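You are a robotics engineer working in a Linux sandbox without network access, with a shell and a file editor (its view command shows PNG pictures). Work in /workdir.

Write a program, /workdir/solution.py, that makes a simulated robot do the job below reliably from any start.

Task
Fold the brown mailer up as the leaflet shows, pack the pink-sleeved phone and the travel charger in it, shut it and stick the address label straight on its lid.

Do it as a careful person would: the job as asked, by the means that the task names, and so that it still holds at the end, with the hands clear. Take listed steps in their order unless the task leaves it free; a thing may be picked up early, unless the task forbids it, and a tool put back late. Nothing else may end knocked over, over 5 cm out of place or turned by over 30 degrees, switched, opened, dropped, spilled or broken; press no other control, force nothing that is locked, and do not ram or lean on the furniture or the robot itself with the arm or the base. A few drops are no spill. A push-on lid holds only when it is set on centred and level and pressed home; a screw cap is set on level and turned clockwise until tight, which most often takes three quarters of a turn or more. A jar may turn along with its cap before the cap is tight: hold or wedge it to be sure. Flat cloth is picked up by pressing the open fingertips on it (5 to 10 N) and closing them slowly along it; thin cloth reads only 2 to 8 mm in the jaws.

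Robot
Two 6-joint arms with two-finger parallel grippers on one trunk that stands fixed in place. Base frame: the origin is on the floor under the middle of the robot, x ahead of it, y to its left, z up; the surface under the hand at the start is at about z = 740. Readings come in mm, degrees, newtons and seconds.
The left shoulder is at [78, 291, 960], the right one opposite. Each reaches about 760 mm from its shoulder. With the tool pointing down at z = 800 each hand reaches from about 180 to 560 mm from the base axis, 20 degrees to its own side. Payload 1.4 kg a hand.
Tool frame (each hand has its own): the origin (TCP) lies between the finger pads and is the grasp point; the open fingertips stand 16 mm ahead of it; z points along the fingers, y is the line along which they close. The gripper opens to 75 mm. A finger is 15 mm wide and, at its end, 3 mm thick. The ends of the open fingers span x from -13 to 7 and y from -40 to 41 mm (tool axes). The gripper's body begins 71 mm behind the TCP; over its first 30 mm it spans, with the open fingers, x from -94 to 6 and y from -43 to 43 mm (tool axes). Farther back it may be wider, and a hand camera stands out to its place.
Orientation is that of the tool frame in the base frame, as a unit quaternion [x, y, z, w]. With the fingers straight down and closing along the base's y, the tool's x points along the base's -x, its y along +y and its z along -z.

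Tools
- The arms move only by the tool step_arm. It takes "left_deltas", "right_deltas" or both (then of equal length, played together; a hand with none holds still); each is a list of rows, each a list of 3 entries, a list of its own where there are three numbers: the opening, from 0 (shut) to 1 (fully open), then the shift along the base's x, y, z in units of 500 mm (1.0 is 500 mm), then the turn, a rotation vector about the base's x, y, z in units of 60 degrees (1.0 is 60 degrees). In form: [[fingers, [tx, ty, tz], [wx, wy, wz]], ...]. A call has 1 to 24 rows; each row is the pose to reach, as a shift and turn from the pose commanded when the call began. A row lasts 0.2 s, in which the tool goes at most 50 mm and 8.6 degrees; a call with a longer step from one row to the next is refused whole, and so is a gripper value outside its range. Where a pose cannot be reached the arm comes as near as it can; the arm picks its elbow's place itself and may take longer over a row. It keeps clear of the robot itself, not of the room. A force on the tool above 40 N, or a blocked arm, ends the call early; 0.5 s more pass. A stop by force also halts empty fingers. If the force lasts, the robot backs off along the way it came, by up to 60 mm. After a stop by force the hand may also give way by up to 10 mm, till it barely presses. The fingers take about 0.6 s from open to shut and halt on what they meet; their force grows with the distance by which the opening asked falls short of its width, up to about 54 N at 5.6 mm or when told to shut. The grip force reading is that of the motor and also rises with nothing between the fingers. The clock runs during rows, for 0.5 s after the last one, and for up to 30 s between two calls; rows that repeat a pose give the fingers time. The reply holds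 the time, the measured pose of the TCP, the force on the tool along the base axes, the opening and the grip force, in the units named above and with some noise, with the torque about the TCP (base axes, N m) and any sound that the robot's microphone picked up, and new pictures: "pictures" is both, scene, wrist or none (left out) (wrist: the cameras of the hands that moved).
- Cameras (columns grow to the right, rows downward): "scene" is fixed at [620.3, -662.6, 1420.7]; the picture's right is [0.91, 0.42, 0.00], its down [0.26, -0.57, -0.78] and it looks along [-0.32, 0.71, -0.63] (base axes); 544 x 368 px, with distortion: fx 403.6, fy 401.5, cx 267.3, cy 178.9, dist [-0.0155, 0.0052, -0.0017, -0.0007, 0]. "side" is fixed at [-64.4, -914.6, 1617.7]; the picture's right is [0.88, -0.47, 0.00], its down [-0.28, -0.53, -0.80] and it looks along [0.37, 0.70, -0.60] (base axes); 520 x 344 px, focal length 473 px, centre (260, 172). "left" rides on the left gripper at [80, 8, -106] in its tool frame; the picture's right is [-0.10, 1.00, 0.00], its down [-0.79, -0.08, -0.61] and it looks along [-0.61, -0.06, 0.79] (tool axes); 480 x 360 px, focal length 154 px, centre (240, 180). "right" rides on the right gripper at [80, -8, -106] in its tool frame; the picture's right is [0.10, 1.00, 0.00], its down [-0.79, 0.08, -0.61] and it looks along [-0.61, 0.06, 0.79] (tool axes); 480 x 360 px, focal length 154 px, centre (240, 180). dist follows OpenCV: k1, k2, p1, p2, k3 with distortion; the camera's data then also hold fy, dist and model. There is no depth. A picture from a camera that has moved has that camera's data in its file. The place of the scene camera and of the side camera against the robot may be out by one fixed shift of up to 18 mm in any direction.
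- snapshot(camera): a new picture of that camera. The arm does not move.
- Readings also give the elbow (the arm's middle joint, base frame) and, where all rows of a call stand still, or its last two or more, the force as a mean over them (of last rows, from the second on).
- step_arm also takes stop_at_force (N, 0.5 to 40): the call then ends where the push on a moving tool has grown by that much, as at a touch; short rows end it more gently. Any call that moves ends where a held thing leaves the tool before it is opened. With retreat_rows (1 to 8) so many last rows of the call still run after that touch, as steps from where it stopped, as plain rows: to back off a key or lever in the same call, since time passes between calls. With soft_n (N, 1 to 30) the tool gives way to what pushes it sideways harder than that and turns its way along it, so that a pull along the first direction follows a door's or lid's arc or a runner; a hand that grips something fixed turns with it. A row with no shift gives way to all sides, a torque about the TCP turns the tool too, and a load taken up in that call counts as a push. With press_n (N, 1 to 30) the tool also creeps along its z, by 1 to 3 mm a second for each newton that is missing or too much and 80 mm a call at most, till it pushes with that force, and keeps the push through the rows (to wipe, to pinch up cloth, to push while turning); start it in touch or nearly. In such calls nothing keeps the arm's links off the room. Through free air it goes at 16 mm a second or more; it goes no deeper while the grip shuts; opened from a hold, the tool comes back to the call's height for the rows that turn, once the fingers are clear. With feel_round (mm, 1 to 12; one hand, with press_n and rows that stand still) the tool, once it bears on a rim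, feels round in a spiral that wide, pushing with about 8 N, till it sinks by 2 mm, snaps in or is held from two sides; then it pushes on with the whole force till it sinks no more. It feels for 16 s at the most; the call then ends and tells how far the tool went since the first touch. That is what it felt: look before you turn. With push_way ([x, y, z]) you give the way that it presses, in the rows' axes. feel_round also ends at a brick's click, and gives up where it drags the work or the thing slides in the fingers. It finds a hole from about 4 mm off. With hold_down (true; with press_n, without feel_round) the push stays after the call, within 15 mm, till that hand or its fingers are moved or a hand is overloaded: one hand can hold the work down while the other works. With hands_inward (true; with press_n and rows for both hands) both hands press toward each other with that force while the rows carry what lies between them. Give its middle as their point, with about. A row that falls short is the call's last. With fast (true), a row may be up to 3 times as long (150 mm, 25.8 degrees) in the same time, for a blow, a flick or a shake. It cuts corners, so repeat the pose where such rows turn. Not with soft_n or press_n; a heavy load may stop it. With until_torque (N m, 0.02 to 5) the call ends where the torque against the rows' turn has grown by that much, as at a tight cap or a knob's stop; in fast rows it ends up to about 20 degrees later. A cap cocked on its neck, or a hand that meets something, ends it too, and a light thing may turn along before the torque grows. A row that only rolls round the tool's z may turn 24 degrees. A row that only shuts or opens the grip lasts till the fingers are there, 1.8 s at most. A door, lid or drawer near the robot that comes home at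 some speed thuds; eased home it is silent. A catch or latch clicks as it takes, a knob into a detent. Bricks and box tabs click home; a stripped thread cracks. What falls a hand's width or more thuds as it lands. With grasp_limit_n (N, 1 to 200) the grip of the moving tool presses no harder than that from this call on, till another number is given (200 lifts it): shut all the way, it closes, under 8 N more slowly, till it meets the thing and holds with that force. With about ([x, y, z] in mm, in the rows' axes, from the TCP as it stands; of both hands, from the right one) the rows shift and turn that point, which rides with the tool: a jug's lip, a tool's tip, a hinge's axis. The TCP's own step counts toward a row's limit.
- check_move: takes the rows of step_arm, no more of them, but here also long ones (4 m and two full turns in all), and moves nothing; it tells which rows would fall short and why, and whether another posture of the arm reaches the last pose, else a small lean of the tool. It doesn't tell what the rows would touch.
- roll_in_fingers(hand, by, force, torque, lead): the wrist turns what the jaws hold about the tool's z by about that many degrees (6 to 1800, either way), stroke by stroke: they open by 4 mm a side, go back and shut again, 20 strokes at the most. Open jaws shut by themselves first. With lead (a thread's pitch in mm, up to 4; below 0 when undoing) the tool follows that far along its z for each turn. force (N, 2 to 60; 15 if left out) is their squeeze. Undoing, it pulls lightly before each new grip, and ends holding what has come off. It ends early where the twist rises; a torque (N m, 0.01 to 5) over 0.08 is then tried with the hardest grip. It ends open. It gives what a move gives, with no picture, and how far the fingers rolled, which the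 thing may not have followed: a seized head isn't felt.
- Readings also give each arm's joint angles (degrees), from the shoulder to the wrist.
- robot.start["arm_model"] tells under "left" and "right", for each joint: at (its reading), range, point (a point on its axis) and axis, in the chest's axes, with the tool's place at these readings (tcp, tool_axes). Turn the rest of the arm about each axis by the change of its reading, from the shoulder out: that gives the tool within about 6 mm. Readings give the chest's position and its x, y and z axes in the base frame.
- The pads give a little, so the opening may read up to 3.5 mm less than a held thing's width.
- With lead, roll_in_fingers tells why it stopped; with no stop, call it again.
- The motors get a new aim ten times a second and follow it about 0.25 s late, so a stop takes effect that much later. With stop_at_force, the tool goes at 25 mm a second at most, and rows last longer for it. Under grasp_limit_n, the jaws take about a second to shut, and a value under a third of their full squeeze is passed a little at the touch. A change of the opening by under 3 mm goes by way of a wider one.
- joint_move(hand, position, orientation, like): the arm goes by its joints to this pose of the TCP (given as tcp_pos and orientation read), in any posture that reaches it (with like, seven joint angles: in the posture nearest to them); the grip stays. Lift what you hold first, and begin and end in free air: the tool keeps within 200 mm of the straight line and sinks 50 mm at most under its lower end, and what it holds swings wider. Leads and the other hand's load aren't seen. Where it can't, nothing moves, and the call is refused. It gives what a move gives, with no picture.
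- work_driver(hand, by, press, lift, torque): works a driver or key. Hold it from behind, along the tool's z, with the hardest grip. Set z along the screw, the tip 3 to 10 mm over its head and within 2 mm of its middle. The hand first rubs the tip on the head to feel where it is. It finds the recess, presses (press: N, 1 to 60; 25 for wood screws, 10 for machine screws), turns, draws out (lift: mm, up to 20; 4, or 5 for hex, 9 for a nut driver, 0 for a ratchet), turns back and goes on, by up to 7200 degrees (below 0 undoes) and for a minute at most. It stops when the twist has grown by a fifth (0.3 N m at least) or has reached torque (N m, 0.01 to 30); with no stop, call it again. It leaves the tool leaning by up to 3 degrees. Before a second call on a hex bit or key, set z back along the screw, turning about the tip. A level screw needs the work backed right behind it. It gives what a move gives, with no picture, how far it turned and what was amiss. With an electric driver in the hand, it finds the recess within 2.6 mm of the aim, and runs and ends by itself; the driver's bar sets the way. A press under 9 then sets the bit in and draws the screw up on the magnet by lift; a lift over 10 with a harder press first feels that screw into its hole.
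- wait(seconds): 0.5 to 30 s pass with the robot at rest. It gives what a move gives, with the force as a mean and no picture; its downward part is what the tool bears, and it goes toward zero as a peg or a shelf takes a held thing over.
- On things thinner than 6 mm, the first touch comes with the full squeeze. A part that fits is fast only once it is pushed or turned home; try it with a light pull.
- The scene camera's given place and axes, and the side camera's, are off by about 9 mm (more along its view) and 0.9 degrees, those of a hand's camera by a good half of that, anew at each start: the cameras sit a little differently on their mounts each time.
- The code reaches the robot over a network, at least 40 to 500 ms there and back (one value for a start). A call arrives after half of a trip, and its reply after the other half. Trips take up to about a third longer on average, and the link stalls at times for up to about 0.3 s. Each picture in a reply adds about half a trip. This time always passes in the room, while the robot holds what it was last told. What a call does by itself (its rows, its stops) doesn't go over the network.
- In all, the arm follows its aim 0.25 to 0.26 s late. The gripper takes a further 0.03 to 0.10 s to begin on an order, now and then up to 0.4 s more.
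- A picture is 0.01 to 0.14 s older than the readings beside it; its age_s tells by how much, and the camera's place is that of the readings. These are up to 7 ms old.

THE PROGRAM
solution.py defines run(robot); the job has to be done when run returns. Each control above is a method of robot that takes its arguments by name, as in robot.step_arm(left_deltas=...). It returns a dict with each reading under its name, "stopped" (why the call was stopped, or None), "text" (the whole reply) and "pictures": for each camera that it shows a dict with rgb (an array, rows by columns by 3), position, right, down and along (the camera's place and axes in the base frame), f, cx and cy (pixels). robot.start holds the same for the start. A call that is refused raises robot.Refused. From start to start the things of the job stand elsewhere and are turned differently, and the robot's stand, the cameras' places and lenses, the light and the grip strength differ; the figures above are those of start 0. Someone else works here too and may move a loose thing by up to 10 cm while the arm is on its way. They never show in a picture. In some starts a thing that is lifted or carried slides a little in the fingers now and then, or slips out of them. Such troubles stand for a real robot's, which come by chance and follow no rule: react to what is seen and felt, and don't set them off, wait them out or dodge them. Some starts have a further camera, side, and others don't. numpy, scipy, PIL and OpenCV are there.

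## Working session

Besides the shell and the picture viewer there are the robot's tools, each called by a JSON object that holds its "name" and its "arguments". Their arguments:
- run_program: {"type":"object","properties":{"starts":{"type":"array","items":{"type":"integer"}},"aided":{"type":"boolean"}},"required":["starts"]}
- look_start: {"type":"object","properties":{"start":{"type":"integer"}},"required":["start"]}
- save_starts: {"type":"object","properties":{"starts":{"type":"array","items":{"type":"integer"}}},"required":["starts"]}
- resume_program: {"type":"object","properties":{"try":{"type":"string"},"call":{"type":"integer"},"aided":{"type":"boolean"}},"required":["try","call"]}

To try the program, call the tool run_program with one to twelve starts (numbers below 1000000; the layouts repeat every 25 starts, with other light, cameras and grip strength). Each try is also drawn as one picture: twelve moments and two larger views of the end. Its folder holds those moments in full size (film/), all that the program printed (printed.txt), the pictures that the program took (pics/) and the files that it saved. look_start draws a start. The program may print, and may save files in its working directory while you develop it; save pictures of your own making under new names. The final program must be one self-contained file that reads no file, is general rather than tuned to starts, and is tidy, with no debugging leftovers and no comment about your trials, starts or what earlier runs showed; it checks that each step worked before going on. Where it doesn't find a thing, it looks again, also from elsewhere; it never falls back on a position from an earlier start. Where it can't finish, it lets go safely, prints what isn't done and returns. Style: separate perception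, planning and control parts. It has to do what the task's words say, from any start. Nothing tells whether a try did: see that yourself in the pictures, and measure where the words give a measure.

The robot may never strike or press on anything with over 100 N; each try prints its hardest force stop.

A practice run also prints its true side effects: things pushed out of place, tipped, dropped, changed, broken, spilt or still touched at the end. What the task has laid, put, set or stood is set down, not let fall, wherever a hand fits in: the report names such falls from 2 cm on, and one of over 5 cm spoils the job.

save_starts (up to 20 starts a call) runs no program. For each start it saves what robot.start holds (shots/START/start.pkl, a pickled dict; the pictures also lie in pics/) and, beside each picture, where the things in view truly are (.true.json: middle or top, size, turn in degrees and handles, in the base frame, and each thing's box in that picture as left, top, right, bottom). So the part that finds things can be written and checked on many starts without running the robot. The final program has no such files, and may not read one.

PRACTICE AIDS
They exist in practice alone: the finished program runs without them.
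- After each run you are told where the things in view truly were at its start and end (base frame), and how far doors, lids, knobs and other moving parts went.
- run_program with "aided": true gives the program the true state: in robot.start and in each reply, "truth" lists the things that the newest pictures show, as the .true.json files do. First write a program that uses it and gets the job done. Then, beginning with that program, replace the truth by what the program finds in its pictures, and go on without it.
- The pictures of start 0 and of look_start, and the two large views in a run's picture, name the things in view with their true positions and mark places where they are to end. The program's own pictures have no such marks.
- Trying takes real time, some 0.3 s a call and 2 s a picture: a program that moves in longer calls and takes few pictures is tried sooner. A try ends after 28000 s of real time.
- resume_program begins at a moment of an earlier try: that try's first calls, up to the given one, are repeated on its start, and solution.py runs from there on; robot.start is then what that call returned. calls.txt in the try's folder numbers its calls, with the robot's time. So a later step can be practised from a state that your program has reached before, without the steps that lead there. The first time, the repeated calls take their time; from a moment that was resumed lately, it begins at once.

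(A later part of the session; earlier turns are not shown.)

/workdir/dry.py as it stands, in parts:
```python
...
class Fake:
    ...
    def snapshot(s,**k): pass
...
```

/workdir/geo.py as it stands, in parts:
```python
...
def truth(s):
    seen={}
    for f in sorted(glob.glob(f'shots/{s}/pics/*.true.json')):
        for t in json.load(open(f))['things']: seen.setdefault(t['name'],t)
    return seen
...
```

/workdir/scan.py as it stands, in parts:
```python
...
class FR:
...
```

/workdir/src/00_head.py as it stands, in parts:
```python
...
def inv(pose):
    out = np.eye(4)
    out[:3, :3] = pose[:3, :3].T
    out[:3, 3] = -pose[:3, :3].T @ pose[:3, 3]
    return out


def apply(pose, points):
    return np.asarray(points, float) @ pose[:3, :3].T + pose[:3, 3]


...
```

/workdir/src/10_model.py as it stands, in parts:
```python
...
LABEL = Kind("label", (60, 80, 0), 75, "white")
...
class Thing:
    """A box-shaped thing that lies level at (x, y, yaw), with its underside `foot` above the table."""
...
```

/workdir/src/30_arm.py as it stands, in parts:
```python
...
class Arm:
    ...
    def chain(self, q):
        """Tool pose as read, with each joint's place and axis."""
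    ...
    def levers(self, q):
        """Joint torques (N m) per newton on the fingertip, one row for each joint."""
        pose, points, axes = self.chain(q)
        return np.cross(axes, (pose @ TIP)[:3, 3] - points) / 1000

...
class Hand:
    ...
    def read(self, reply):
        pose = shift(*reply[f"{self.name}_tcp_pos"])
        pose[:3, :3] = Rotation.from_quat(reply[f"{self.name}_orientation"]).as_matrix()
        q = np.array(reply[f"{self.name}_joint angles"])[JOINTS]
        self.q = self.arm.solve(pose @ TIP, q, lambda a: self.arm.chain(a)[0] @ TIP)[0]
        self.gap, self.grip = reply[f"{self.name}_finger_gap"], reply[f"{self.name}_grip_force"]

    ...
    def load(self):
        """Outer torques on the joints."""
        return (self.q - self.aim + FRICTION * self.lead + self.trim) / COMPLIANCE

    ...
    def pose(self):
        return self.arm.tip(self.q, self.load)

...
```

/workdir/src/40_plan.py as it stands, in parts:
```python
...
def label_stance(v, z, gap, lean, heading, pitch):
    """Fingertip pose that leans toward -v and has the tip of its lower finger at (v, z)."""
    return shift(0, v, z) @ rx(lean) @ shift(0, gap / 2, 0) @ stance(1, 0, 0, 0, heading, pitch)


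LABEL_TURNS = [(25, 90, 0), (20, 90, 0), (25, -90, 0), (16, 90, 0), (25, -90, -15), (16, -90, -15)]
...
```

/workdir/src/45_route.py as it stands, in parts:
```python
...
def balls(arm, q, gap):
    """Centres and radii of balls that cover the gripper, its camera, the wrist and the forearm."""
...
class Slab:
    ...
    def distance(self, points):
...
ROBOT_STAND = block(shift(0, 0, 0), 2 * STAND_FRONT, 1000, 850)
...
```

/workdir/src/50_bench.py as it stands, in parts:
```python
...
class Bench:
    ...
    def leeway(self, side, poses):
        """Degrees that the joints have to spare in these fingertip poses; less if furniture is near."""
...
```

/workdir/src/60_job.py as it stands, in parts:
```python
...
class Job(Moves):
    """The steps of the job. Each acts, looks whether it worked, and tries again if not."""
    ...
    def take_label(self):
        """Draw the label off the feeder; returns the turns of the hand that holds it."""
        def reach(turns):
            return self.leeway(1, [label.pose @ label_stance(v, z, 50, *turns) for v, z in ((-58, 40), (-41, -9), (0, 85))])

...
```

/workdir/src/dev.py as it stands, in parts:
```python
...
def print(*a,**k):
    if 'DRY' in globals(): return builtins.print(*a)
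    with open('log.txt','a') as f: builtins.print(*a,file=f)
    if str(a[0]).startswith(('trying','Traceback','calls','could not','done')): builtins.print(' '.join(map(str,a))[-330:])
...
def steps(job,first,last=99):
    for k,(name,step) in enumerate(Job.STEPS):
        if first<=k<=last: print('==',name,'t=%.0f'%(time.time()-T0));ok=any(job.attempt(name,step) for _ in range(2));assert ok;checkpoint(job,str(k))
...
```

```bash
cd /workdir && cat > t80.py <<'E'
exec(open('scan.py').read())
import json
for L in map(int,sys.argv[1:]):
    T={}
    for f in glob.glob(f'shots/{L}/**/*.true.json',recursive=True):
        d=json.load(open(f)); d=d if isinstance(d,list) else d.get('things',d)
        for t in d: T[t['name']]=t
    t=T['address label'];print(L,t.get('centre'),t.get('yaw'),T['label feeder'].get('centre'),T['label feeder'].get('yaw'))
    job=Job(FR);lab=Thing(LABEL,(*t['centre'][:2],T['label feeder']['yaw']))
    H=job.rig['right']
    for turns in LABEL_TURNS[:4]:
        print(turns, round(job.leeway(1,[lab.pose@label_stance(v,z,50,*turns) for v,z in((-58,40),(-41,-9),(0,85))]),1))
        q=H.plan
        for v,z,g in((-47,-15,75),(-27,2,75),(-27,2,10),(-21,6,5),(0,85,0)):
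            q,m=H.arm.reach(lab.pose@label_stance(v,z,g,*turns),q);c,r=balls(H.arm,q,g);d=ROBOT_STAND.distance(c)-r
            J=H.arm.levers(q);pose,points,axes=H.arm.chain(q)
            Jf=np.vstack([J.T,axes.T]);s=np.linalg.svd(Jf,compute_uv=False)
            print('  ',v,z,g,q,'stand %.0f ball %d'%(d.min(),d.argmin()),c[d.argmin()],'smin %.3f'%s[-1], 'lim',np.abs(q-H.arm.limits).min().round(0))
print(H.arm.limits)
E
python3 t80.py 19 9 0 22
```

```text
19 [294.0, -356.0, 815.0] -89.0 [337.0, -355.0, 777.0] -89.0
(25, 90, 0) 9.2
   -47 -15 75 [ -4. -25. 165.  14.  88. -94.] stand 18 ball 15 [ 208. -271.  858.] smin 0.090 lim 10.0
   -27 2 75 [ -3. -22. 159.  18.  89. -94.] stand 42 ball 15 [ 228. -271.  875.] smin 0.108 lim 16.0
   -27 2 10 [ -4. -30. 166.  18.  88. -94.] stand 36 ball 17 [ 207. -277.  902.] smin 0.087 lim 9.0
   -21 6 5 [ -4. -29. 165.  18.  88. -94.] stand 41 ball 17 [ 211. -277.  905.] smin 0.091 lim 10.0
   0 85 0 [ -3. -33. 147.  40.  88. -94.] stand 113 ball 10 [ 270. -346.  933.] smin 0.108 lim 24.0
(20, 90, 0) 13.8
   -47 -15 75 [ -3. -19. 160.  18.  89. -94.] stand 24 ball 15 [ 213. -271.  861.] smin 0.104 lim 15.0
   -27 2 75 [ -3. -17. 154.  22.  89. -93.] stand 48 ball 15 [ 233. -271.  878.] smin 0.122 lim 21.0
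   -27 2 10 [ -3. -24. 161.  22.  89. -94.] stand 45 ball 17 [ 215. -277.  907.] smin 0.101 lim 14.0
   -21 6 5 [ -3. -23. 160.  23.  89. -94.] stand 49 ball 17 [ 218. -277.  910.] smin 0.104 lim 15.0
   0 85 0 [ -3. -28. 143.  44.  89. -94.] stand 116 ball 9 [ 281. -348.  917.] smin 0.118 lim 24.0
(25, -90, 0) 17.1
   -47 -15 75 [-36. -13. 157.  15.  75.  55.] stand 20 ball 4 [ 211. -365.  856.] smin 0.111 lim 18.0
   -27 2 75 [-33. -12. 152.  18.  76.  59.] stand 44 ball 4 [ 231. -365.  873.] smin 0.125 lim 23.0
   -27 2 10 [-38. -15. 158.  17.  74.  53.] stand 37 ball 20 [ 209. -373.  902.] smin 0.108 lim 17.0
   -21 6 5 [-37. -15. 157.  18.  74.  54.] stand 42 ball 20 [ 212. -373.  905.] smin 0.110 lim 18.0
   0 85 0 [-34. -22. 142.  39.  76.  58.] stand 113 ball 2 [ 270. -366.  933.] smin 0.126 lim 33.0
(16, 90, 0) 17.5
   -47 -15 75 [ -3. -15. 157.  21.  89. -94.] stand 28 ball 15 [ 218. -271.  863.] smin 0.115 lim 18.0
   -27 2 75 [ -2. -13. 151.  25.  89. -93.] stand 53 ball 15 [ 238. -271.  880.] smin 0.132 lim 24.0
   -27 2 10 [ -3. -20. 158.  25.  89. -94.] stand 51 ball 17 [ 221. -277.  910.] smin 0.111 lim 17.0
   -21 6 5 [ -3. -19. 156.  26.  89. -94.] stand 56 ball 17 [ 225. -277.  914.] smin 0.113 lim 19.0
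   0 85 0 [ -3. -23. 139.  47.  89. -93.] stand 117 ball 9 [ 283. -348.  918.] smin 0.126 lim 25.0
9 [356.0, -334.0, 815.0] -77.0 [398.0, -325.0, 777.0] -77.0
(25, 90, 0) 12.6
   -47 -15 75 [  -2.   -9.  155.    9.   84. -104.] stand 64 ball 15 [ 254. -269.  858.] smin 0.120 lim 14.0
   -27 2 75 [  -1.   -8.  149.   13.   84. -102.] stand 86 ball 15 [ 274. -265.  875.] smin 0.137 lim 16.0
   -27 2 10 [  -3.  -12.  156.   11.   84. -104.] stand 70 ball 17 [ 255. -275.  902.] smin 0.116 lim 14.0
   -21 6 5 [  -3.  -12.  155.   11.   84. -104.] stand 75 ball 17 [ 258. -274.  905.] smin 0.119 lim 14.0
   0 85 0 [  -1.  -18.  139.   34.   84. -103.] stand 142 ball 17 [ 277. -270.  983.] smin 0.142 lim 15.0
(20, 90, 0) 13.3
   -47 -15 75 [  -1.   -5.  150.   15.   86. -103.] stand 69 ball 15 [ 259. -268.  861.] smin 0.134 lim 15.0
   -27 2 75 [   0.   -3.  144.   19.   86. -102.] stand 91 ball 15 [ 279. -264.  878.] smin 0.151 lim 16.0
   -27 2 10 [  -2.   -8.  151.   17.   85. -104.] stand 79 ball 17 [ 262. -274.  907.] smin 0.131 lim 14.0
   -21 6 5 [  -1.   -8.  150.   18.   85. -104.] stand 84 ball 17 [ 266. -273.  910.] smin 0.134 lim 14.0
   0 85 0 [  -0.  -14.  134.   39.   86. -102.] stand 151 ball 17 [ 284. -269.  988.] smin 0.152 lim 16.0
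(25, -90, 0) 29.9
   -47 -15 75 [-25.   2. 144.  13.  75.  55.] stand 86 ball 4 [ 276. -361.  856.] smin 0.144 lim 31.0
   -27 2 75 [-22.   2. 139.  17.  76.  57.] stand 107 ball 4 [ 296. -356.  873.] smin 0.155 lim 36.0
   -27 2 10 [-26.  -0. 145.  14.  74.  53.] stand 89 ball 20 [ 276. -369.  902.] smin 0.141 lim 30.0
   -21 6 5 [-26.  -0. 145.  15.  74.  54.] stand 94 ball 20 [ 280. -368.  905.] smin 0.143 lim 30.0
   0 85 0 [-23.  -7. 131.  35.  75.  57.] stand 156 ball 20 [ 298. -364.  983.] smin 0.157 lim 44.0
(16, 90, 0) 13.9
   -47 -15 75 [  -0.   -1.  146.   19.   87. -103.] stand 74 ball 15 [ 264. -267.  863.] smin 0.146 lim 15.0
   -27 2 75 [   1.   -0.  140.   24.   87. -102.] stand 96 ball 15 [ 283. -263.  880.] smin 0.161 lim 16.0
   -27 2 10 [  -1.   -5.  147.   22.   86. -103.] stand 86 ball 17 [ 268. -272.  910.] smin 0.142 lim 15.0
   -21 6 5 [  -1.   -5.  146.   23.   87. -103.] stand 91 ball 17 [ 272. -271.  914.] smin 0.145 lim 15.0
   0 85 0 [   0.  -10.  130.   44.   87. -102.] stand 158 ball 17 [ 290. -267.  992.] smin 0.160 lim 16.0Traceback (most recent call last):
  File "/workdir/t80.py", line 8, in <module>
    t=T['address label'];print(L,t.get('centre'),t.get('yaw'),T['label feeder'].get('centre'),T['label feeder'].get('yaw'))
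                                                              ~^^^^^^^^^^^^^^^^
KeyError: 'label feeder'
```

View /workdir/runs/090_start119/pics/509_right.png

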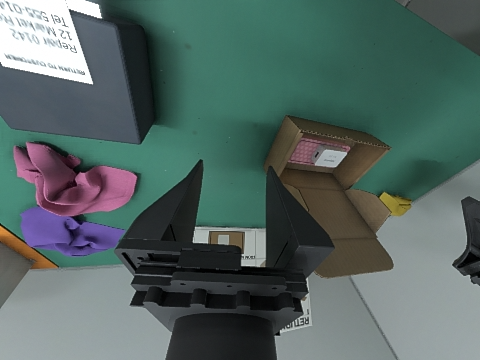

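```bash
cd /workdir && cat > t81.py <<'E'
import glob,pickle,numpy as np
np.set_printoptions(precision=0,suppress=True,linewidth=200)
R=[]
for f in sorted(glob.glob('runs/0[78]*/log.pkl')):
    try: L=pickle.load(open(f,'rb'))
    except Exception as e: continue
    for e in L:
        o=e['o']
        for h in('left','right'):
            if h+'_joint angles' in o and h+'_force' in o: R.append((o[h+'_joint angles'][3],np.linalg.norm(o[h+'_force']),o[h+'_joint angles'][1],f[5:16],e['n'],e['tag'],h,np.array(o[h+'_joint angles']),np.array(o[h+'_force'])))
E=np.array([r[:2] for r in R])
for lo in range(120,176,4):
    m=(E[:,0]>=lo)&(E[:,0]<lo+4)
    if m.any(): print(lo,m.sum(),np.percentile(E[m,1],[50,90,99,100]))
for r in sorted(R,key=lambda r:-r[0])[:30]: print(r[3:])
E
timeout 550 python3 t81.py; python3 -c "
import pickle;M=pickle.load(open('/workdir/maps.pkl','rb'));print(type(M));m=M[0];print(type(m), m.keys() if hasattr(m,'keys') else [type(x) for x in m])"; cat t72.py
```

```text
<class 'dict'>
<class 'tuple'> [<class 'float'>, <class 'numpy.ndarray'>, <class 'numpy.ndarray'>, <class 'dict'>]
# planning dry run per layout: first slide (with parking) and packing; prints the least room to the left wall
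exec(open('scan.py').read())
print0=print
def left_edge(edge,room):
    rows=(GRID[:,0,0]>edge+40)&(GRID[:,0,0]<edge+140)
    return np.median(GRID[0,::-1,1][(room[rows]>0)[:,::-1].argmax(1)])
G['print']=lambda *a,**k:None
Bench.inspect=lambda s,*a:s.park(-1,1);Job.look_again=lambda *a:True;Bench.search=lambda s,k,*a:s.things[k];Rig.look=lambda *a:None
_m=Rig.move
def mv(self,paths,**o):
    for name,s in paths.items():
        if name=='left' and JOB.table:
            H=self[name]
            for q,g in H.rows([s] if isinstance(s,Stop) else s)[0][::2]:
                c,r=balls(H.arm,q,g);REC['wall']=min(REC['wall'],JOB.table.left-(c[:,1]+r).max())
    _m(self,paths,**o)
    if sys._getframe(1).f_code.co_name=='pick' and self['left'].gap==0: self['left'].gap=sys._getframe(1).f_locals['thing'].kind.size[1]
Rig.move=mv
Bench.confirm_mailer=lambda *a:None;_p=Moves.set_down
def put(self,thing,grasp,h): OUT.append('%s%s'%(thing.kind.name[0],thing.place));_p(self,thing,grasp,h)
Moves.set_down=put
Moves.shove=lambda self,cage,places:setattr(self.mailer,'place',np.array([*places[-1][:2],wrap(places[-1][2])]))
for s in map(int,sys.argv[1:] or range(25)):
    edge,room,blank,goods=MAPS[s];OUT=[];REC['wall']=999
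    def act(job):
        T=object.__new__(Table);T.edge,T.room,T.left=edge,room.astype(np.float32),left_edge(edge,room);job.table=T
        job.things={k:Thing(k,goods[k.name]) for k in (PHONE,CHARGER,LABEL)}
        job.bring('front');OUT.append('|');job.mailer=Mailer(stations(T,job.feeder)['packing'],F4);job.pack()
    r=attempt(act,blank,{},goods['label'])
    print0(s,'left %.0f wall %.0f'%(JOB.table.left,REC['wall']),*OUT,r,flush=True)
```

```bash
cd /workdir && ls runs/089_start26 runs/082_start44; ls runs/*/log.pkl | wc -l; python3 -c "
import pickle
L=pickle.load(open('runs/089_start26/log.pkl','rb'));print(len(L),L[5]['o'].keys())"; df -h /workdir | tail -1
```

```text
runs/082_start44:
calls.txt
cp_0.pkl
cp_1.pkl
cp_2.pkl
cp_3.pkl
cp_4.pkl
cp_5.pkl
cp_6.pkl
cp_7.pkl
cp_8.pkl
cp_9.pkl
film
film.png
log.pkl
log.txt
pics
printed.txt
solution.py

runs/089_start26:
calls.txt
cp_0.pkl
cp_1.pkl
cp_2.pkl
cp_3.pkl
cp_4.pkl
cp_5.pkl
cp_6.pkl
cp_7.pkl
cp_8.pkl
cp_9.pkl
film
film.png
log.pkl
log.txt
pics
printed.txt
solution.py
180
596 dict_keys(['stopped', 'text', 't', 'left_tcp_pos', 'left_orientation', 'left_force', 'left_wrist_torque', 'left_finger_gap', 'left_grip_force', 'left_joint angles', 'left_elbow', 'right_tcp_pos', 'right_orientation', 'right_force', 'right_wrist_torque', 'right_finger_gap', 'right_grip_force', 'right_joint angles', 'right_elbow', "right joints allow a turn about the tool's z of", 'chest position', 'chest axes', 'truth', 'pictures'])
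/dev/vda        252G  8.8G   73G  11% /
```

```bash
cd /workdir; ls -la runs/089_start26/log.pkl; sed -i "s#runs/0\[78\]\*/log.pkl#runs/08[29]*/log.pkl#" t81.py && time timeout 300 python3 t81.py
```

```text
-rw-r--r-- 1 agent agent 49398476 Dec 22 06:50 runs/089_start26/log.pkl
120 1028 [ 7. 29. 33. 34.]
124 883 [ 7. 27. 28. 29.]
128 599 [ 2.  9. 15. 21.]
132 482 [ 2.  6. 13. 16.]
136 351 [ 2.  5.  7. 11.]
140 196 [ 2.  5.  9. 11.]
144 91 [ 2.  6. 10. 11.]
148 96 [ 2.  6.  9. 10.]
152 183 [ 2.  5. 10. 12.]
156 40 [1. 3. 6. 7.]
160 55 [1. 2. 2. 3.]
164 11 [1. 2. 2. 2.]
('082_start44', 464, 'home', 'right', array([ -3., -24.,   0., 166.,  16.,  88., -96.]), array([0., 0., 1.]))
('082_start44', 466, 'home', 'right', array([ -4., -24.,   0., 166.,  15.,  87., -97.]), array([1., 0., 0.]))
('082_start47', 538, 'on', 'right', array([ 28.,  10.,   0., 165., -79.,  64., -76.]), array([ 0.,  0., -0.]))
('082_start44', 467, 'home', 'right', array([ -4., -24.,   0., 165.,  16.,  87., -97.]), array([-2., -1., -0.]))
('082_start47', 537, 'on', 'right', array([ 28.,  10.,   0., 165., -79.,  64., -76.]), array([ 0.,  1., -1.]))
('082_start44', 465, 'home', 'right', array([ -4., -24.,   0., 165.,  15.,  87., -98.]), array([-1.,  0.,  0.]))
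('089_start26', 507, 'on', 'right', array([ 30.,  11.,   0., 165., -77.,  66., -82.]), array([ 0.,  1., -1.]))
('089_start26', 506, 'on', 'right', array([ 30.,  11.,   0., 165., -77.,  66., -82.]), array([ 1.,  0., -1.]))
('082_start42', 450, 'on', 'right', array([ 29.,  13.,   0., 164., -78.,  66., -85.]), array([ 0.,  1., -1.]))
('082_start44', 469, 'home', 'right', array([ -4., -27.,   0., 164.,  19.,  87., -97.]), array([1., 0., 1.]))
('082_start42', 449, 'on', 'right', array([ 29.,  13.,   0., 164., -78.,  66., -85.]), array([ 0.,  0., -2.]))
('089_start46', 438, 'on', 'right', array([ 27.,  12.,   0., 164., -80.,  61., -82.]), array([ 0., -0., -0.]))
('089_start35', 494, 'on', 'right', array([ 25.,  14.,   0., 164., -77.,  61., -76.]), array([0., 2., 0.]))
('089_start35', 495, 'on', 'right', array([ 25.,  14.,   0., 164., -77.,  61., -76.]), array([ 0.,  0., -1.]))
('089_start46', 437, 'on', 'right', array([ 27.,  12.,   0., 164., -80.,  61., -82.]), array([1., 0., 0.]))
('082_start47', 563, 'home', 'right', array([  4., -27.,   0., 164.,  21.,  95., -68.]), array([-0., -1.,  0.]))
('082_start47', 562, 'home', 'right', array([  3., -27.,   0., 164.,  21.,  95., -69.]), array([ 0.,  0., -1.]))
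('082_start47', 561, 'home', 'right', array([  3., -27.,   0., 164.,  22.,  95., -69.]), array([-1.,  0.,  0.]))
('082_start6/', 433, 'on', 'right', array([ 27.,  13.,   0., 163., -73.,  63., -82.]), array([0., 1., 0.]))
('082_start6/', 434, 'on', 'right', array([ 27.,  13.,   0., 163., -73.,  63., -82.]), array([ 0.,  0., -1.]))
('082_start12', 507, 'on', 'right', array([ 23.,  12.,   0., 163., -75.,  58., -84.]), array([ 0.,  1., -0.]))
('082_start12', 508, 'on', 'right', array([ 23.,  12.,   0., 163., -75.,  58., -84.]), array([ 0.,  1., -0.]))
('082_start39', 425, 'on', 'right', array([ 26.,  13.,   0., 163., -74.,  60., -77.]), array([ 0.,  0., -1.]))
('082_start33', 417, 'on', 'right', array([ 27.,  14.,   0., 163., -79.,  65., -82.]), array([ 0.,  0., -1.]))
('082_start33', 416, 'on', 'right', array([ 27.,  14.,   0., 162., -79.,  65., -82.]), array([ 0., -1.,  0.]))
('082_start47', 565, 'home', 'right', array([  4., -31.,   0., 162.,  25.,  95., -69.]), array([ 2., -1.,  0.]))
('089_start38', 426, 'on', 'right', array([ 26.,  12.,   0., 162., -77.,  60., -81.]), array([ 0.,  1., -0.]))
('089_start38', 427, 'on', 'right', array([ 26.,  12.,   0., 162., -77.,  60., -81.]), array([ 0., -0.,  0.]))
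('082_start39', 424, 'on', 'right', array([ 26.,  13.,   0., 162., -74.,  60., -77.]), array([ 2.,  1., -2.]))
('082_start40', 444, 'on', 'right', array([ 26.,  12.,   0., 162., -76.,  61., -84.]), array([ 1.,  1., -2.]))
real	2m9.325s
user	0m2.226s
sys	2m3.872s
```

```bash
cd /workdir && cat src/x41.py; cat mk.py; cat runs/090_start119/pics/541_right.json; echo; ls runs/090_start119/pics | awk -F_ '$1>535 && $1<570' | tr '\n' ' '; grep -A8 "label turns" runs/089_start34/log.txt | cut -c1-200
```

```text
def experiment(job,r):
    global tell
    steps(job,0,0)
    def L(tag):
        t=r.truth['address label'];builtins.print(tag,np.array(t['centre']),t['yaw'],t['tilt'],t['foot_top_z'],'g',job.rig['right'].gap,job.rig['right'].grip,job.rig['right'].force)
    tell=lambda job,tag,*a,**k:L(tag)
    turns=(25,90,0);label=job.search(LABEL)
    job.travel(1, Stop(label.pose @ label_stance(-58, 40, 50, *turns), 50));job.look_again(LABEL);label=job.things[LABEL]
    def stop(v, z, gap=OPEN, step=2):
        return Stop(label.pose @ label_stance(v, z, gap, *turns), gap, step)
    job.rig.move({"right": stop(-47, -15, OPEN, BRISK)})
    job.rig.settle("right")
    job.rig.move({"right": [stop(-34, -16, OPEN, 3), stop(-31, -8), stop(-28, 0), stop(-24, 6), stop(-20, 9)]});L('up')
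    for g in (30,22,16,12,8):
        job.rig.move({"right":[stop(-17,12,g,4),stop(-10,14,g,4),stop(-20,9,40,4)]});L(g)
        if r.truth['address label']['foot_top_z'][1]<819: break
    job.rig.move({"right":stop(-30,50,40,BRISK)})
    for k in range(3):
        label=job.search(LABEL);slid=apply(inv(job.feeder),label.pose[:3,3])[1]+FEEDER_BEHIND;builtins.print('slid',slid)
        if slid<5 or k==2: break
        job.draw_label(label,turns,slid);L('off')
    job.travel(1, Stop(label.pose @ label_stance(-58, 40, 50, *turns), 50));job.look_again(LABEL);label=job.things[LABEL]
    if slid<12:
        job.peel_label(label,turns);r.snapshot(camera='right');L('peeled')
import sys,glob,pickle,zlib,base64,re
# mk.py EXP [RUN CP]: build solution.py from the modules, the dev harness and an experiment
src=''.join(open(f).read() for f in sorted(glob.glob('src/[0-9]*.py')))
if sys.argv[1]!='final':
    st=[]
    for a,c in zip(sys.argv[2::2],sys.argv[3::2]):
        r=a.split('_');d=sorted(glob.glob(f'runs/{int(r[0]):03d}_*{"start"+r[1] if r[1:] else ""}'))[0];b=open(f'{d}/cp_{c}.pkl','rb').read();p=pickle.loads(b);print('resume',d[5:],p['n'])
        st.append((base64.b64encode(zlib.compress(b)).decode(),p['n'],[float(x) for h in ('left','right') for x in p['job'][2]['rig'][2]['hands'][h][2]['q']]))
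    src+=open('src/dev.py').read()+f'\nSTATES={st}\nSTATE,N0=STATES[0][:2] if STATES else ("",0)\n'+open(f'src/{sys.argv[1]}.py').read()
else:
    src=''.join(l for l in src.splitlines(True) if not l.rstrip().endswith('#dev') and not l.strip().startswith('tell('))
    src=re.sub(r'\n{4,}','\n\n\n',src)
compile(src,'solution.py','exec');open('solution.py','w').write(src)
{"position": [225.9, -431.9, 975.2], "right": [-0.9007, -0.1573, -0.4051], "down": [-0.3698, 0.7669, 0.5245], "along": [0.2282, 0.6222, -0.7489], "f": 153.6, "cx": 240.0, "cy": 180.0, "age_s": 0.023}
538_right.json 538_right.png 541_right.json 541_right.png 561_left.json 561_left.png 562_right.json 562_right.png 565_right.json 565_right.png 568_right.json 568_right.png    label turns (25, 90, 0) 11.386747193257591
   again label [-2.  -2.3  0.1] 80 1.0 1.0
up r[363. -62.4 90.5] e[1.7 2.8 -2.3] F[-1. -3.8 6.7] g75 | 
near r[365.7 -91.4 77.7] e[-0.4 2.9 -1.4] F[-0.6 -3.7 6.3] g11 | 
shut r[365.7 -89.2 82. ] e[-0.1 3.7 1. ] F[0.1 -0.8 1.7] g0 | 
   found label [ 367.8 -333.4  -82.2] 77 1.35
   label turns (25, 90, 0) 18.70330579942862
   again label [-1.6 -1.9 -0.5] 80 1.0 1.0
up r[358.9 -54. 88. ] e[0.5 -8.6 -4.9] F[-0.1 0.7 0.1] g75 | 
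near r[360.1 -84.3 76.4] e[-0.8 -9.5 -2.7] F[1. 3.3 -4.1] g11 | 
shut r[358.2 -83.4 81.8] e[-2.6 -10. 0.8] F[ 2.7 7.1 -10. ] g6 | 
laid r[22.9 -19.4 70.6] e[2.9 0.6 3.1] F[-0.3 -0.4 0.1] g0 | 
FIT#546 [402.7 26.1 -87.3] in672 sh0.90 fo0.84 d[-0.3 -2.9 -1.3] l=89(93) lfe=84(90) low=95(90) lwt=90(84) liw=90(96) rfe=83(90) rbe=84(90) rlw=88(93) row=100(90) rwt=90(85)
   label on lid [24.4  9.9 -0.7] 158 0.9875
CP 8 546
```

View /workdir/runs/090_start119/pics/541_right.png

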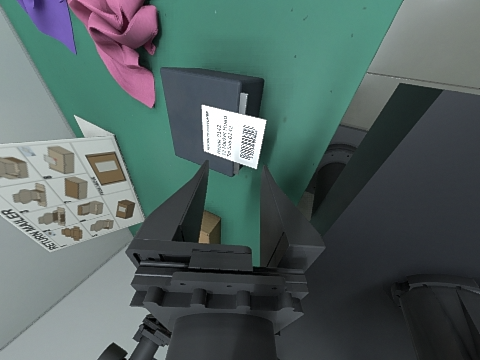

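```bash
cd /workdir; cat > src/x42.py <<'E'
def experiment(job,r):
    global tell
    steps(job,0,0)
    H=job.rig['right']
    def L(job,tag,*a,**k):
        o=r.snapshot(camera='right');t=r.truth['address label'];B=inv(job.things[LABEL].pose);o=[e['o'] for e in r.log if 'right_force' in e['o']][-1]
        f=r.truth.get('label feeder',{})
        builtins.print(tag,'lab',apply(B,t['centre']),t['tilt'],'feeder',f.get('centre'),'tip',apply(B,apply(H.pose,(0,0,0))),'e',B[:3,:3]@(H.place-H.goal[:3,3]),'F',B[:3,:3]@H.force,'read',B[:3,:3]@o['right_force'],'g',H.gap,H.grip,'q',H.q)
    tell=L
    try: builtins.print(job.take_label())
    except Trouble as e: builtins.print('TROUBLE',e)
    L(job,'end')
E
python3 mk.py x42
```

```text
(no output)
```

{"name": "run_program", "arguments": {"starts": [119,34,19], "aided": true}}

```text
start 119: the program ran to its end; ended at 144 s after 82 calls; force stops 0; side effects: post label is still touched; picture: runs/091_start119/film.png
truly, at the start (base frame, mm): brown mailer middle [480.0, 66.0, 741.0], turned -152.0 degrees; pink-sleeved phone middle [331.0, 246.0, 748.0], turned 101.0 degrees; brown mailer inside top [482.0, 62.0, 743.0], turned -152.0 degrees; travel charger middle [452.0, 325.0, 749.0], turned 29.0 degrees; address label middle [294.0, -356.0, 815.0], turned -89.0 degrees; brown mailer right inner wall middle [310.0, -23.0, 741.0], turned to 0.0 degrees (shut 90.0, open 0.0); brown mailer right wall top middle [338.0, -9.0, 741.0], turned to 0.0 degrees (shut 90.0, open 0.0); brown mailer right outer wall middle [367.0, 7.0, 741.0], turned to -0.0 degrees (shut 90.0, open 0.0); brown mailer right front ear middle [335.0, 85.0, 741.0], turned to -0.0 degrees (shut 90.0, open 0.0); brown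 mailer right back ear middle [413.0, -64.0, 741.0], turned to 0.0 degrees (shut 90.0, open 0.0); brown mailer front wall middle [440.0, 141.0, 741.0], turned to 0.0 degrees (shut 90.0, open 0.0); brown mailer right lid wing middle [463.0, -135.0, 741.0], turned to 0.0 degrees (shut 90.0, open 0.0); brown mailer back wall middle [520.0, -10.0, 741.0], turned to -0.0 degrees (shut 90.0, open 0.0); brown mailer left front ear middle [547.0, 196.0, 741.0], turned to -0.0 degrees (shut 90.0, open 0.0); label feeder middle [337.0, -355.0, 777.0], turned -89.0 degrees; brown mailer lid middle [559.0, -84.0, 741.0], turned to -0.0 degrees (shut 90.0, open 0.0)
truly, at the end (base frame, mm): brown mailer middle [480.0, 66.0, 741.0], turned -152.0 degrees; pink-sleeved phone middle [331.0, 246.0, 748.0], turned 101.0 degrees; brown mailer inside top [482.0, 62.0, 743.0], turned -152.0 degrees; travel charger middle [452.0, 325.0, 749.0], turned 29.0 degrees; address label middle [300.0, -358.0, 879.0], turned -89.0 degrees; label feeder middle [337.0, -355.0, 777.0], turned -89.0 degrees; brown mailer right front ear middle [335.0, 85.0, 741.0], turned to -0.0 degrees (shut 90.0, open 0.0); brown mailer front wall middle [440.0, 141.0, 741.0], turned to 0.0 degrees (shut 90.0, open 0.0); pink polishing cloth middle [540.0, -444.0, 758.0]; brown mailer right outer wall middle [367.0, 7.0, 741.0], turned to -0.0 degrees (shut 90.0, open 0.0); brown mailer right lid wing middle [463.0, -135.0, 741.0], turned to 0.0 degrees (shut 90.0, open 0.0); brown mailer left front ear middle [547.0, 196.0, 741.0], turned to -0.0 degrees (shut 90.0, open 0.0); brown mailer right wall top middle [338.0, -9.0, 741.0], turned to 0.0 degrees (shut 90.0, open 0.0); brown mailer right inner wall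 middle [310.0, -23.0, 741.0], turned to 0.0 degrees (shut 90.0, open 0.0); brown mailer right back ear middle [413.0, -64.0, 741.0], turned to 0.0 degrees (shut 90.0, open 0.0); brown mailer left outer wall middle [593.0, 125.0, 741.0], turned to -0.0 degrees (shut 90.0, open 0.0)
truly, parts that move: brown mailer right inner wall turns from 90 (shut) to 0 (open) degrees: 0 at the start, 0 to 0 on the way, 0 at the end; brown mailer right wall top turns from 90 (shut) to 0 (open) degrees: 0 at the start, 0 to 0 on the way, 0 at the end; brown mailer right outer wall turns from 90 (shut) to 0 (open) degrees: -0 at the start, -0 to -0 on the way, -0 at the end; brown mailer right front ear turns from 90 (shut) to 0 (open) degrees: -0 at the start, -0 to -0 on the way, -0 at the end; brown mailer right back ear turns from 90 (shut) to 0 (open) degrees: 0 at the start, 0 to 0 on the way, 0 at the end; brown mailer front wall turns from 90 (shut) to 0 (open) degrees: 0 at the start, 0 to 0 on the way, 0 at the end; brown mailer right lid wing turns from 90 (shut) to 0 (open) degrees: 0 at the start, 0 to 0 on the way, 0 at the end; brown mailer back wall turns from 90 (shut) to 0 (open) degrees: -0 at the start, -0 to -0 on the way, -0 at the end
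up lab [ 2.5 -9.2  7. ] 0 feeder [337.0, -355.0, 777.0] tip [ 2.4  3.1 16.3] e [ 2.4 -3.9 -1.6] F [-0.8 -0.4  2.3] read [-0.1 -1.   0.5] g 75.0 0.0 q [ -4.4 -19.3 158.6  18.1  87.  -97.1]
near lab [ 2.5 -8.2 10. ] 5 feeder [337.0, -355.0, 777.0] tip [  1.6 -21.    5.6] e [1.6 1.5 1.5] F [-0.6 -1.1  2. ] read [ 0.2  0.8 -0.6] g 9.6 0.2 q [ -5.3 -26.2 165.8  16.5  86.5 -98.5]
shut lab [ 3.6 -5.2 12. ] 0 feeder [337.0, -355.0, 777.0] tip [  1.7 -18.1   8.7] e [1.7 2.9 2.7] F [-0.7 -1.7  2.9] read [-1.1  0.8  0.2] g 0.4 54.2 q [ -5.5 -26.4 165.2  16.9  86.2 -98.4]
(25, 90, 0)
end lab [ 4.6 -4.2 64. ] 67 feeder [337.0, -355.0, 777.0] tip [ 2.5 -0.9 84.2] e [ 2.5 -0.9 -0.8] F [-0.9 -1.   2.1] read [ 0.8 -1.1 -0.9] g 0.3 54.1 q [ -4.5 -30.6 147.7  39.6  87.1 -97.3]
calls 82 real 122

start 34: the program ran to its end; ended at 139 s after 81 calls; force stops 0; side effects: post label is still touched; picture: runs/091_start34/film.png
truly, at the start (base frame, mm): brown mailer middle [350.0, 92.0, 741.0], turned -68.0 degrees; pink-sleeved phone middle [472.0, 357.0, 748.0], turned 17.0 degrees; brown mailer inside top [354.0, 94.0, 743.0], turned -68.0 degrees; travel charger middle [337.0, 366.0, 749.0], turned 69.0 degrees; address label middle [356.0, -334.0, 815.0], turned -77.0 degrees; brown mailer right front ear middle [317.0, -50.0, 741.0], turned to -0.0 degrees (shut 90.0, open 0.0); brown mailer front wall middle [271.0, 60.0, 741.0], turned to 0.0 degrees (shut 90.0, open 0.0); brown mailer right outer wall middle [398.0, -26.0, 741.0], turned to -0.0 degrees (shut 90.0, open 0.0); brown mailer right wall top middle [410.0, -56.0, 741.0], turned to 0.0 degrees (shut 90.0, open 0.0); brown mailer right inner wall middle [422.0, -85.0, 741.0], turned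 to 0.0 degrees (shut 90.0, open 0.0); brown mailer left inner wall middle [277.0, 270.0, 741.0], turned to 0.0 degrees (shut 90.0, open 0.0); brown mailer left wall top middle [289.0, 240.0, 741.0], turned to 0.0 degrees (shut 90.0, open 0.0); brown mailer left outer wall middle [302.0, 210.0, 741.0], turned to -0.0 degrees (shut 90.0, open 0.0); brown mailer left back ear middle [382.0, 235.0, 741.0], turned to 0.0 degrees (shut 90.0, open 0.0); brown mailer right back ear middle [473.0, 13.0, 741.0], turned to 0.0 degrees (shut 90.0, open 0.0); brown mailer left front ear middle [227.0, 171.0, 741.0], turned to -0.0 degrees (shut 90.0, open 0.0)
truly, at the end (base frame, mm): brown mailer middle [350.0, 92.0, 741.0], turned -68.0 degrees; pink-sleeved phone middle [472.0, 357.0, 748.0], turned 17.0 degrees; brown mailer inside top [354.0, 94.0, 743.0], turned -68.0 degrees; travel charger middle [337.0, 366.0, 749.0], turned 69.0 degrees; address label middle [361.0, -335.0, 877.0], turned -77.0 degrees; label feeder middle [398.0, -325.0, 777.0], turned -77.0 degrees; brown mailer left outer wall middle [302.0, 210.0, 741.0], turned to -0.0 degrees (shut 90.0, open 0.0); brown mailer left back ear middle [382.0, 235.0, 741.0], turned to 0.0 degrees (shut 90.0, open 0.0); brown mailer left wall top middle [289.0, 240.0, 741.0], turned to 0.0 degrees (shut 90.0, open 0.0); brown mailer left inner wall middle [277.0, 270.0, 741.0], turned to 0.0 degrees (shut 90.0, open 0.0); brown mailer left front ear middle [227.0, 171.0, 741.0], turned to -0.0 degrees (shut 90.0, open 0.0); brown mailer back wall middle [429.0, 125.0, 741.0], turned to -0.0 degrees (shut 90.0, open 0.0); brown mailer left lid wing middle [467.0, 257.0, 741.0], turned to 0.0 degrees (shut 90.0,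 open 0.0); pink polishing cloth middle [590.0, -394.0, 758.0]; brown mailer front wall middle [271.0, 60.0, 741.0], turned to 0.0 degrees (shut 90.0, open 0.0); brown mailer lid middle [507.0, 157.0, 741.0], turned to -0.0 degrees (shut 90.0, open 0.0)
truly, parts that move: brown mailer right front ear turns from 90 (shut) to 0 (open) degrees: -0 at the start, -0 to -0 on the way, -0 at the end; brown mailer front wall turns from 90 (shut) to 0 (open) degrees: 0 at the start, 0 to 0 on the way, 0 at the end; brown mailer right outer wall turns from 90 (shut) to 0 (open) degrees: -0 at the start, -0 to -0 on the way, -0 at the end; brown mailer right wall top turns from 90 (shut) to 0 (open) degrees: 0 at the start, 0 to 0 on the way, 0 at the end; brown mailer right inner wall turns from 90 (shut) to 0 (open) degrees: 0 at the start, 0 to 0 on the way, 0 at the end; brown mailer left inner wall turns from 90 (shut) to 0 (open) degrees: 0 at the start, 0 to 0 on the way, 0 at the end; brown mailer left wall top turns from 90 (shut) to 0 (open) degrees: 0 at the start, 0 to 0 on the way, 0 at the end; brown mailer left outer wall turns from 90 (shut) to 0 (open) degrees: -0 at the start, -0 to -0 on the way, -0 at the end
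up lab [-2.5 12.3  7. ] 0 feeder [398.0, -325.0, 777.0] tip [ 1.9  3.9 18.2] e [ 1.9 -3.1  0.3] F [ 0.3  1.6 -1.5] read [ 0.1 -0.7 -0.5] g 74.9 0.1 q [  -1.6   -7.6  149.2   14.    83.3 -104.9]
near lab [-2.3 13.3  8. ] 1 feeder [398.0, -325.0, 777.0] tip [  0.3 -23.9   3.8] e [ 0.3 -1.5 -0.3] F [ 0.2  0.3 -0.2] read [-0.5  0.5  0.5] g 9.9 0.0 q [  -3.6  -12.   157.    10.4   82.2 -106.9]
shut lab [-2.1 19.4 12. ] 0 feeder [398.0, -325.0, 777.0] tip [  0.7 -15.7  11. ] e [0.7 5.3 5. ] F [ 1.3  1.8 -3.3] read [ 0.1 -0.7 -0.1] g 0.3 55.3 q [  -3.4  -12.   155.4   11.1   81.9 -106.6]
(25, 90, 0)
end lab [-0.9 15.1 62. ] 67 feeder [398.0, -325.0, 777.0] tip [ 1.1 -4.  84.8] e [ 1.1 -4.  -0.2] F [ 0.1  0.3 -0. ] read [0.8 0.5 0.5] g 0.3 54.6 q [  -2.3  -19.   140.4   33.7   82.7 -105.5]
calls 81 real 121

start 19: the program ran to its end; ended at 130 s after 84 calls; force stops 0; side effects: post label is still touched; picture: runs/091_start19/film.png
truly, at the start (base frame, mm): brown mailer middle [480.0, 66.0, 741.0], turned -152.0 degrees; pink-sleeved phone middle [331.0, 246.0, 748.0], turned 101.0 degrees; brown mailer inside top [482.0, 62.0, 743.0], turned -152.0 degrees; travel charger middle [452.0, 325.0, 749.0], turned 29.0 degrees; address label middle [294.0, -356.0, 815.0], turned -89.0 degrees; brown mailer right inner wall middle [310.0, -23.0, 741.0], turned to 0.0 degrees (shut 90.0, open 0.0); brown mailer right front ear middle [335.0, 85.0, 741.0], turned to -0.0 degrees (shut 90.0, open 0.0); brown mailer right wall top middle [338.0, -9.0, 741.0], turned to 0.0 degrees (shut 90.0, open 0.0); brown mailer right outer wall middle [367.0, 7.0, 741.0], turned to -0.0 degrees (shut 90.0, open 0.0); brown mailer front wall middle [440.0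, 141.0, 741.0], turned to 0.0 degrees (shut 90.0, open 0.0); brown mailer right back ear middle [413.0, -64.0, 741.0], turned to 0.0 degrees (shut 90.0, open 0.0); brown mailer right lid wing middle [463.0, -135.0, 741.0], turned to 0.0 degrees (shut 90.0, open 0.0); brown mailer left front ear middle [547.0, 196.0, 741.0], turned to -0.0 degrees (shut 90.0, open 0.0); brown mailer back wall middle [520.0, -10.0, 741.0], turned to -0.0 degrees (shut 90.0, open 0.0); label feeder middle [337.0, -355.0, 777.0], turned -89.0 degrees; brown mailer lid middle [559.0, -84.0, 741.0], turned to -0.0 degrees (shut 90.0, open 0.0)
truly, at the end (base frame, mm): brown mailer middle [480.0, 66.0, 741.0], turned -152.0 degrees; pink-sleeved phone middle [331.0, 246.0, 748.0], turned 101.0 degrees; brown mailer inside top [482.0, 62.0, 743.0], turned -152.0 degrees; travel charger middle [452.0, 325.0, 749.0], turned 29.0 degrees; address label middle [301.0, -357.0, 877.0], turned -89.0 degrees; label feeder middle [337.0, -355.0, 777.0], turned -89.0 degrees; brown mailer right front ear middle [335.0, 85.0, 741.0], turned to -0.0 degrees (shut 90.0, open 0.0); brown mailer front wall middle [440.0, 141.0, 741.0], turned to 0.0 degrees (shut 90.0, open 0.0); pink polishing cloth middle [540.0, -444.0, 758.0]; brown mailer right lid wing middle [463.0, -135.0, 741.0], turned to 0.0 degrees (shut 90.0, open 0.0); brown mailer right outer wall middle [367.0, 7.0, 741.0], turned to -0.0 degrees (shut 90.0, open 0.0); brown mailer left front ear middle [547.0, 196.0, 741.0], turned to -0.0 degrees (shut 90.0, open 0.0); brown mailer right wall top middle [338.0, -9.0, 741.0], turned to 0.0 degrees (shut 90.0, open 0.0); brown mailer right inner wall middle [310.0, -23.0, 741.0], turned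 to 0.0 degrees (shut 90.0, open 0.0); brown mailer right back ear middle [413.0, -64.0, 741.0], turned to 0.0 degrees (shut 90.0, open 0.0); brown mailer left outer wall middle [593.0, 125.0, 741.0], turned to -0.0 degrees (shut 90.0, open 0.0)
truly, parts that move: brown mailer right inner wall turns from 90 (shut) to 0 (open) degrees: 0 at the start, 0 to 0 on the way, 0 at the end; brown mailer right front ear turns from 90 (shut) to 0 (open) degrees: -0 at the start, -0 to -0 on the way, -0 at the end; brown mailer right wall top turns from 90 (shut) to 0 (open) degrees: 0 at the start, 0 to 0 on the way, 0 at the end; brown mailer right outer wall turns from 90 (shut) to 0 (open) degrees: -0 at the start, -0 to -0 on the way, -0 at the end; brown mailer front wall turns from 90 (shut) to 0 (open) degrees: 0 at the start, 0 to 0 on the way, 0 at the end; brown mailer right back ear turns from 90 (shut) to 0 (open) degrees: 0 at the start, 0 to 0 on the way, 0 at the end; brown mailer right lid wing turns from 90 (shut) to 0 (open) degrees: 0 at the start, 0 to 0 on the way, 0 at the end; brown mailer left front ear turns from 90 (shut) to 0 (open) degrees: -0 at the start, -0 to -0 on the way, -0 at the end
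up lab [-1.5  0.5  9. ] 0 feeder [337.0, -355.0, 777.0] tip [-1.3  7.8 19.8] e [-1.3  0.8  1.9] F [ 1.2  2.2 -4.9] read [ 1.6 -1.1  1. ] g 75.0 0.0 q [ -2.8 -20.1 158.9  17.2  87.6 -96.6]
near lab [-1.5  0.5  9. ] 0 feeder [337.0, -355.0, 777.0] tip [ -2.1 -21.6   4.9] e [-2.1  0.9  0.8] F [ 0.9  0.8 -2. ] read [-1.3 -1.8 -0.4] g 9.7 0.0 q [ -4.  -26.6 166.1  16.7  86.6 -97.7]
shut lab [-1.5  5.5 12. ] 0 feeder [337.0, -355.0, 777.0] tip [ -2.2 -16.5   9.9] e [-2.2  4.5  3.9] F [ 1.7  2.3 -5.4] read [-0.6 -0.5 -0.3] g 0.3 53.9 q [ -3.7 -26.6 165.1  17.1  86.7 -97.5]
(25, 90, 0)
end lab [-0.5  5.5 62. ] 67 feeder [337.0, -355.0, 777.0] tip [-1.3  0.2 83.7] e [-1.3  0.2 -1.3] F [ 0.1  0.1 -0.4] read [ 0.4 -0.3  0.1] g 0.3 53.8 q [ -3.1 -30.4 147.7  39.5  87.4 -96.9]
calls 84 real 116
```

```bash
cd /workdir && ls runs/091_start119/pics | tail -8 | tr '\n' ' '; python3 - <<'E'
import cv2,glob,numpy as np
f=[sorted(glob.glob(f'runs/091_start{s}/pics/*_right.png'))[-1] for s in (119,34)]+[sorted(glob.glob(f'runs/091_start119/pics/*_right.png'))[-3]]+[f'runs/090_start119/pics/{n}_right.png' for n in (562,565,700)]
im=[cv2.imread(x) for x in f];cv2.imwrite('v/lab.png',np.vstack([np.hstack(im[:3]),np.hstack(im[3:])]))
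E
grep -n "def shows" -A22 src/20_see.py; grep -n "pale\|white" src/20_see.py src/10_model.py; grep -n "SEEN_FINGERTIPS" src/*.py | head -3
```

```text
095_right.json 095_right.png 097_right.json 097_right.png 101_right.json 101_right.png 102_right.json 102_right.png 367:def shows(view, thing):
368-    """Whether the view shows a thing's colour where its top would be."""
369-    length, width, height = thing.kind.size
370-    points = [(x * length, y * width, height) for x in np.linspace(-0.4, 0.4, 7) for y in np.linspace(-0.1, 0.4, 7)]
371-    return view.sample(getattr(view, thing.kind.colour), view.project(apply(thing.pose, points))).mean() > 0.45
372-
373-
374-def find_fingertips(views):
375-    """Pixels of both open fingertips: the dark spikes that stay put while the scene behind changes."""
376-    top, left, zoom = 120, 170, 6
377-    grey = np.median([view.rgb[top:top + 80, left:left + 140].mean(-1) for view in views], axis=0)
378-    large = cv2.resize(grey.astype(np.float32), None, fx=zoom, fy=zoom, interpolation=cv2.INTER_CUBIC)
379-    dark = large < (np.percentile(grey[55:], 8) + np.median(grey[:25])) / 2
380-    labels = cv2.connectedComponents(dark.astype(np.uint8))[1]
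381-    tips = []
382-    for half in np.split(labels[-1], 2):
383-        rows, columns = np.nonzero(labels == np.bincount(half[half > 0], minlength=1).argmax())
384-        end = rows < rows.min() + 1.5 * zoom
385-        tips.append(((columns[end].mean() + 0.5) / zoom - 0.5 + left, rows.min() / zoom - 0.5 + top))
386-    return np.array(tips)
387-
388-
389-class Table:
src/20_see.py:42:        self.pale = ramp(self.tint[..., 0], -0.15, -0.03) * ramp(self.tint[..., 1], -0.15, -0.07) * ramp(self.light, 0.45, 0.65)
src/20_see.py:45:        self.white = grey * ramp(self.light, 0.6, 0.9)
src/20_see.py:47:        self.backdrop = np.maximum(self.mat, self.white)
src/20_see.py:174:        self.inside, self.outside = bright * (view.pale if thing.kind is PHONE else view.white), np.max(around, axis=0)
src/20_see.py:355:        layers = [(view.from_above(view.white, height), body, 3), (view.from_above(view.dark, height), feeder, 0)]
src/20_see.py:357:        inside, around = (view.pale, view.card) if kind is PHONE else (view.white, view.card + view.pink)
src/10_model.py:102:CHARGER = Kind("charger", (56, 38, 19), 0, "white")
src/10_model.py:103:LABEL = Kind("label", (60, 80, 0), 75, "white")
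src/20_see.py:6:SEEN_FINGERTIPS = np.array([[6.9, -39.2, 16.0], [6.9, 39.2, 16.0]])    # open gripper, tool frame
src/30_arm.py:138:            tips = (view.project(SEEN_FINGERTIPS, nominal @ self.mount) - fingertips) / 0.5
```

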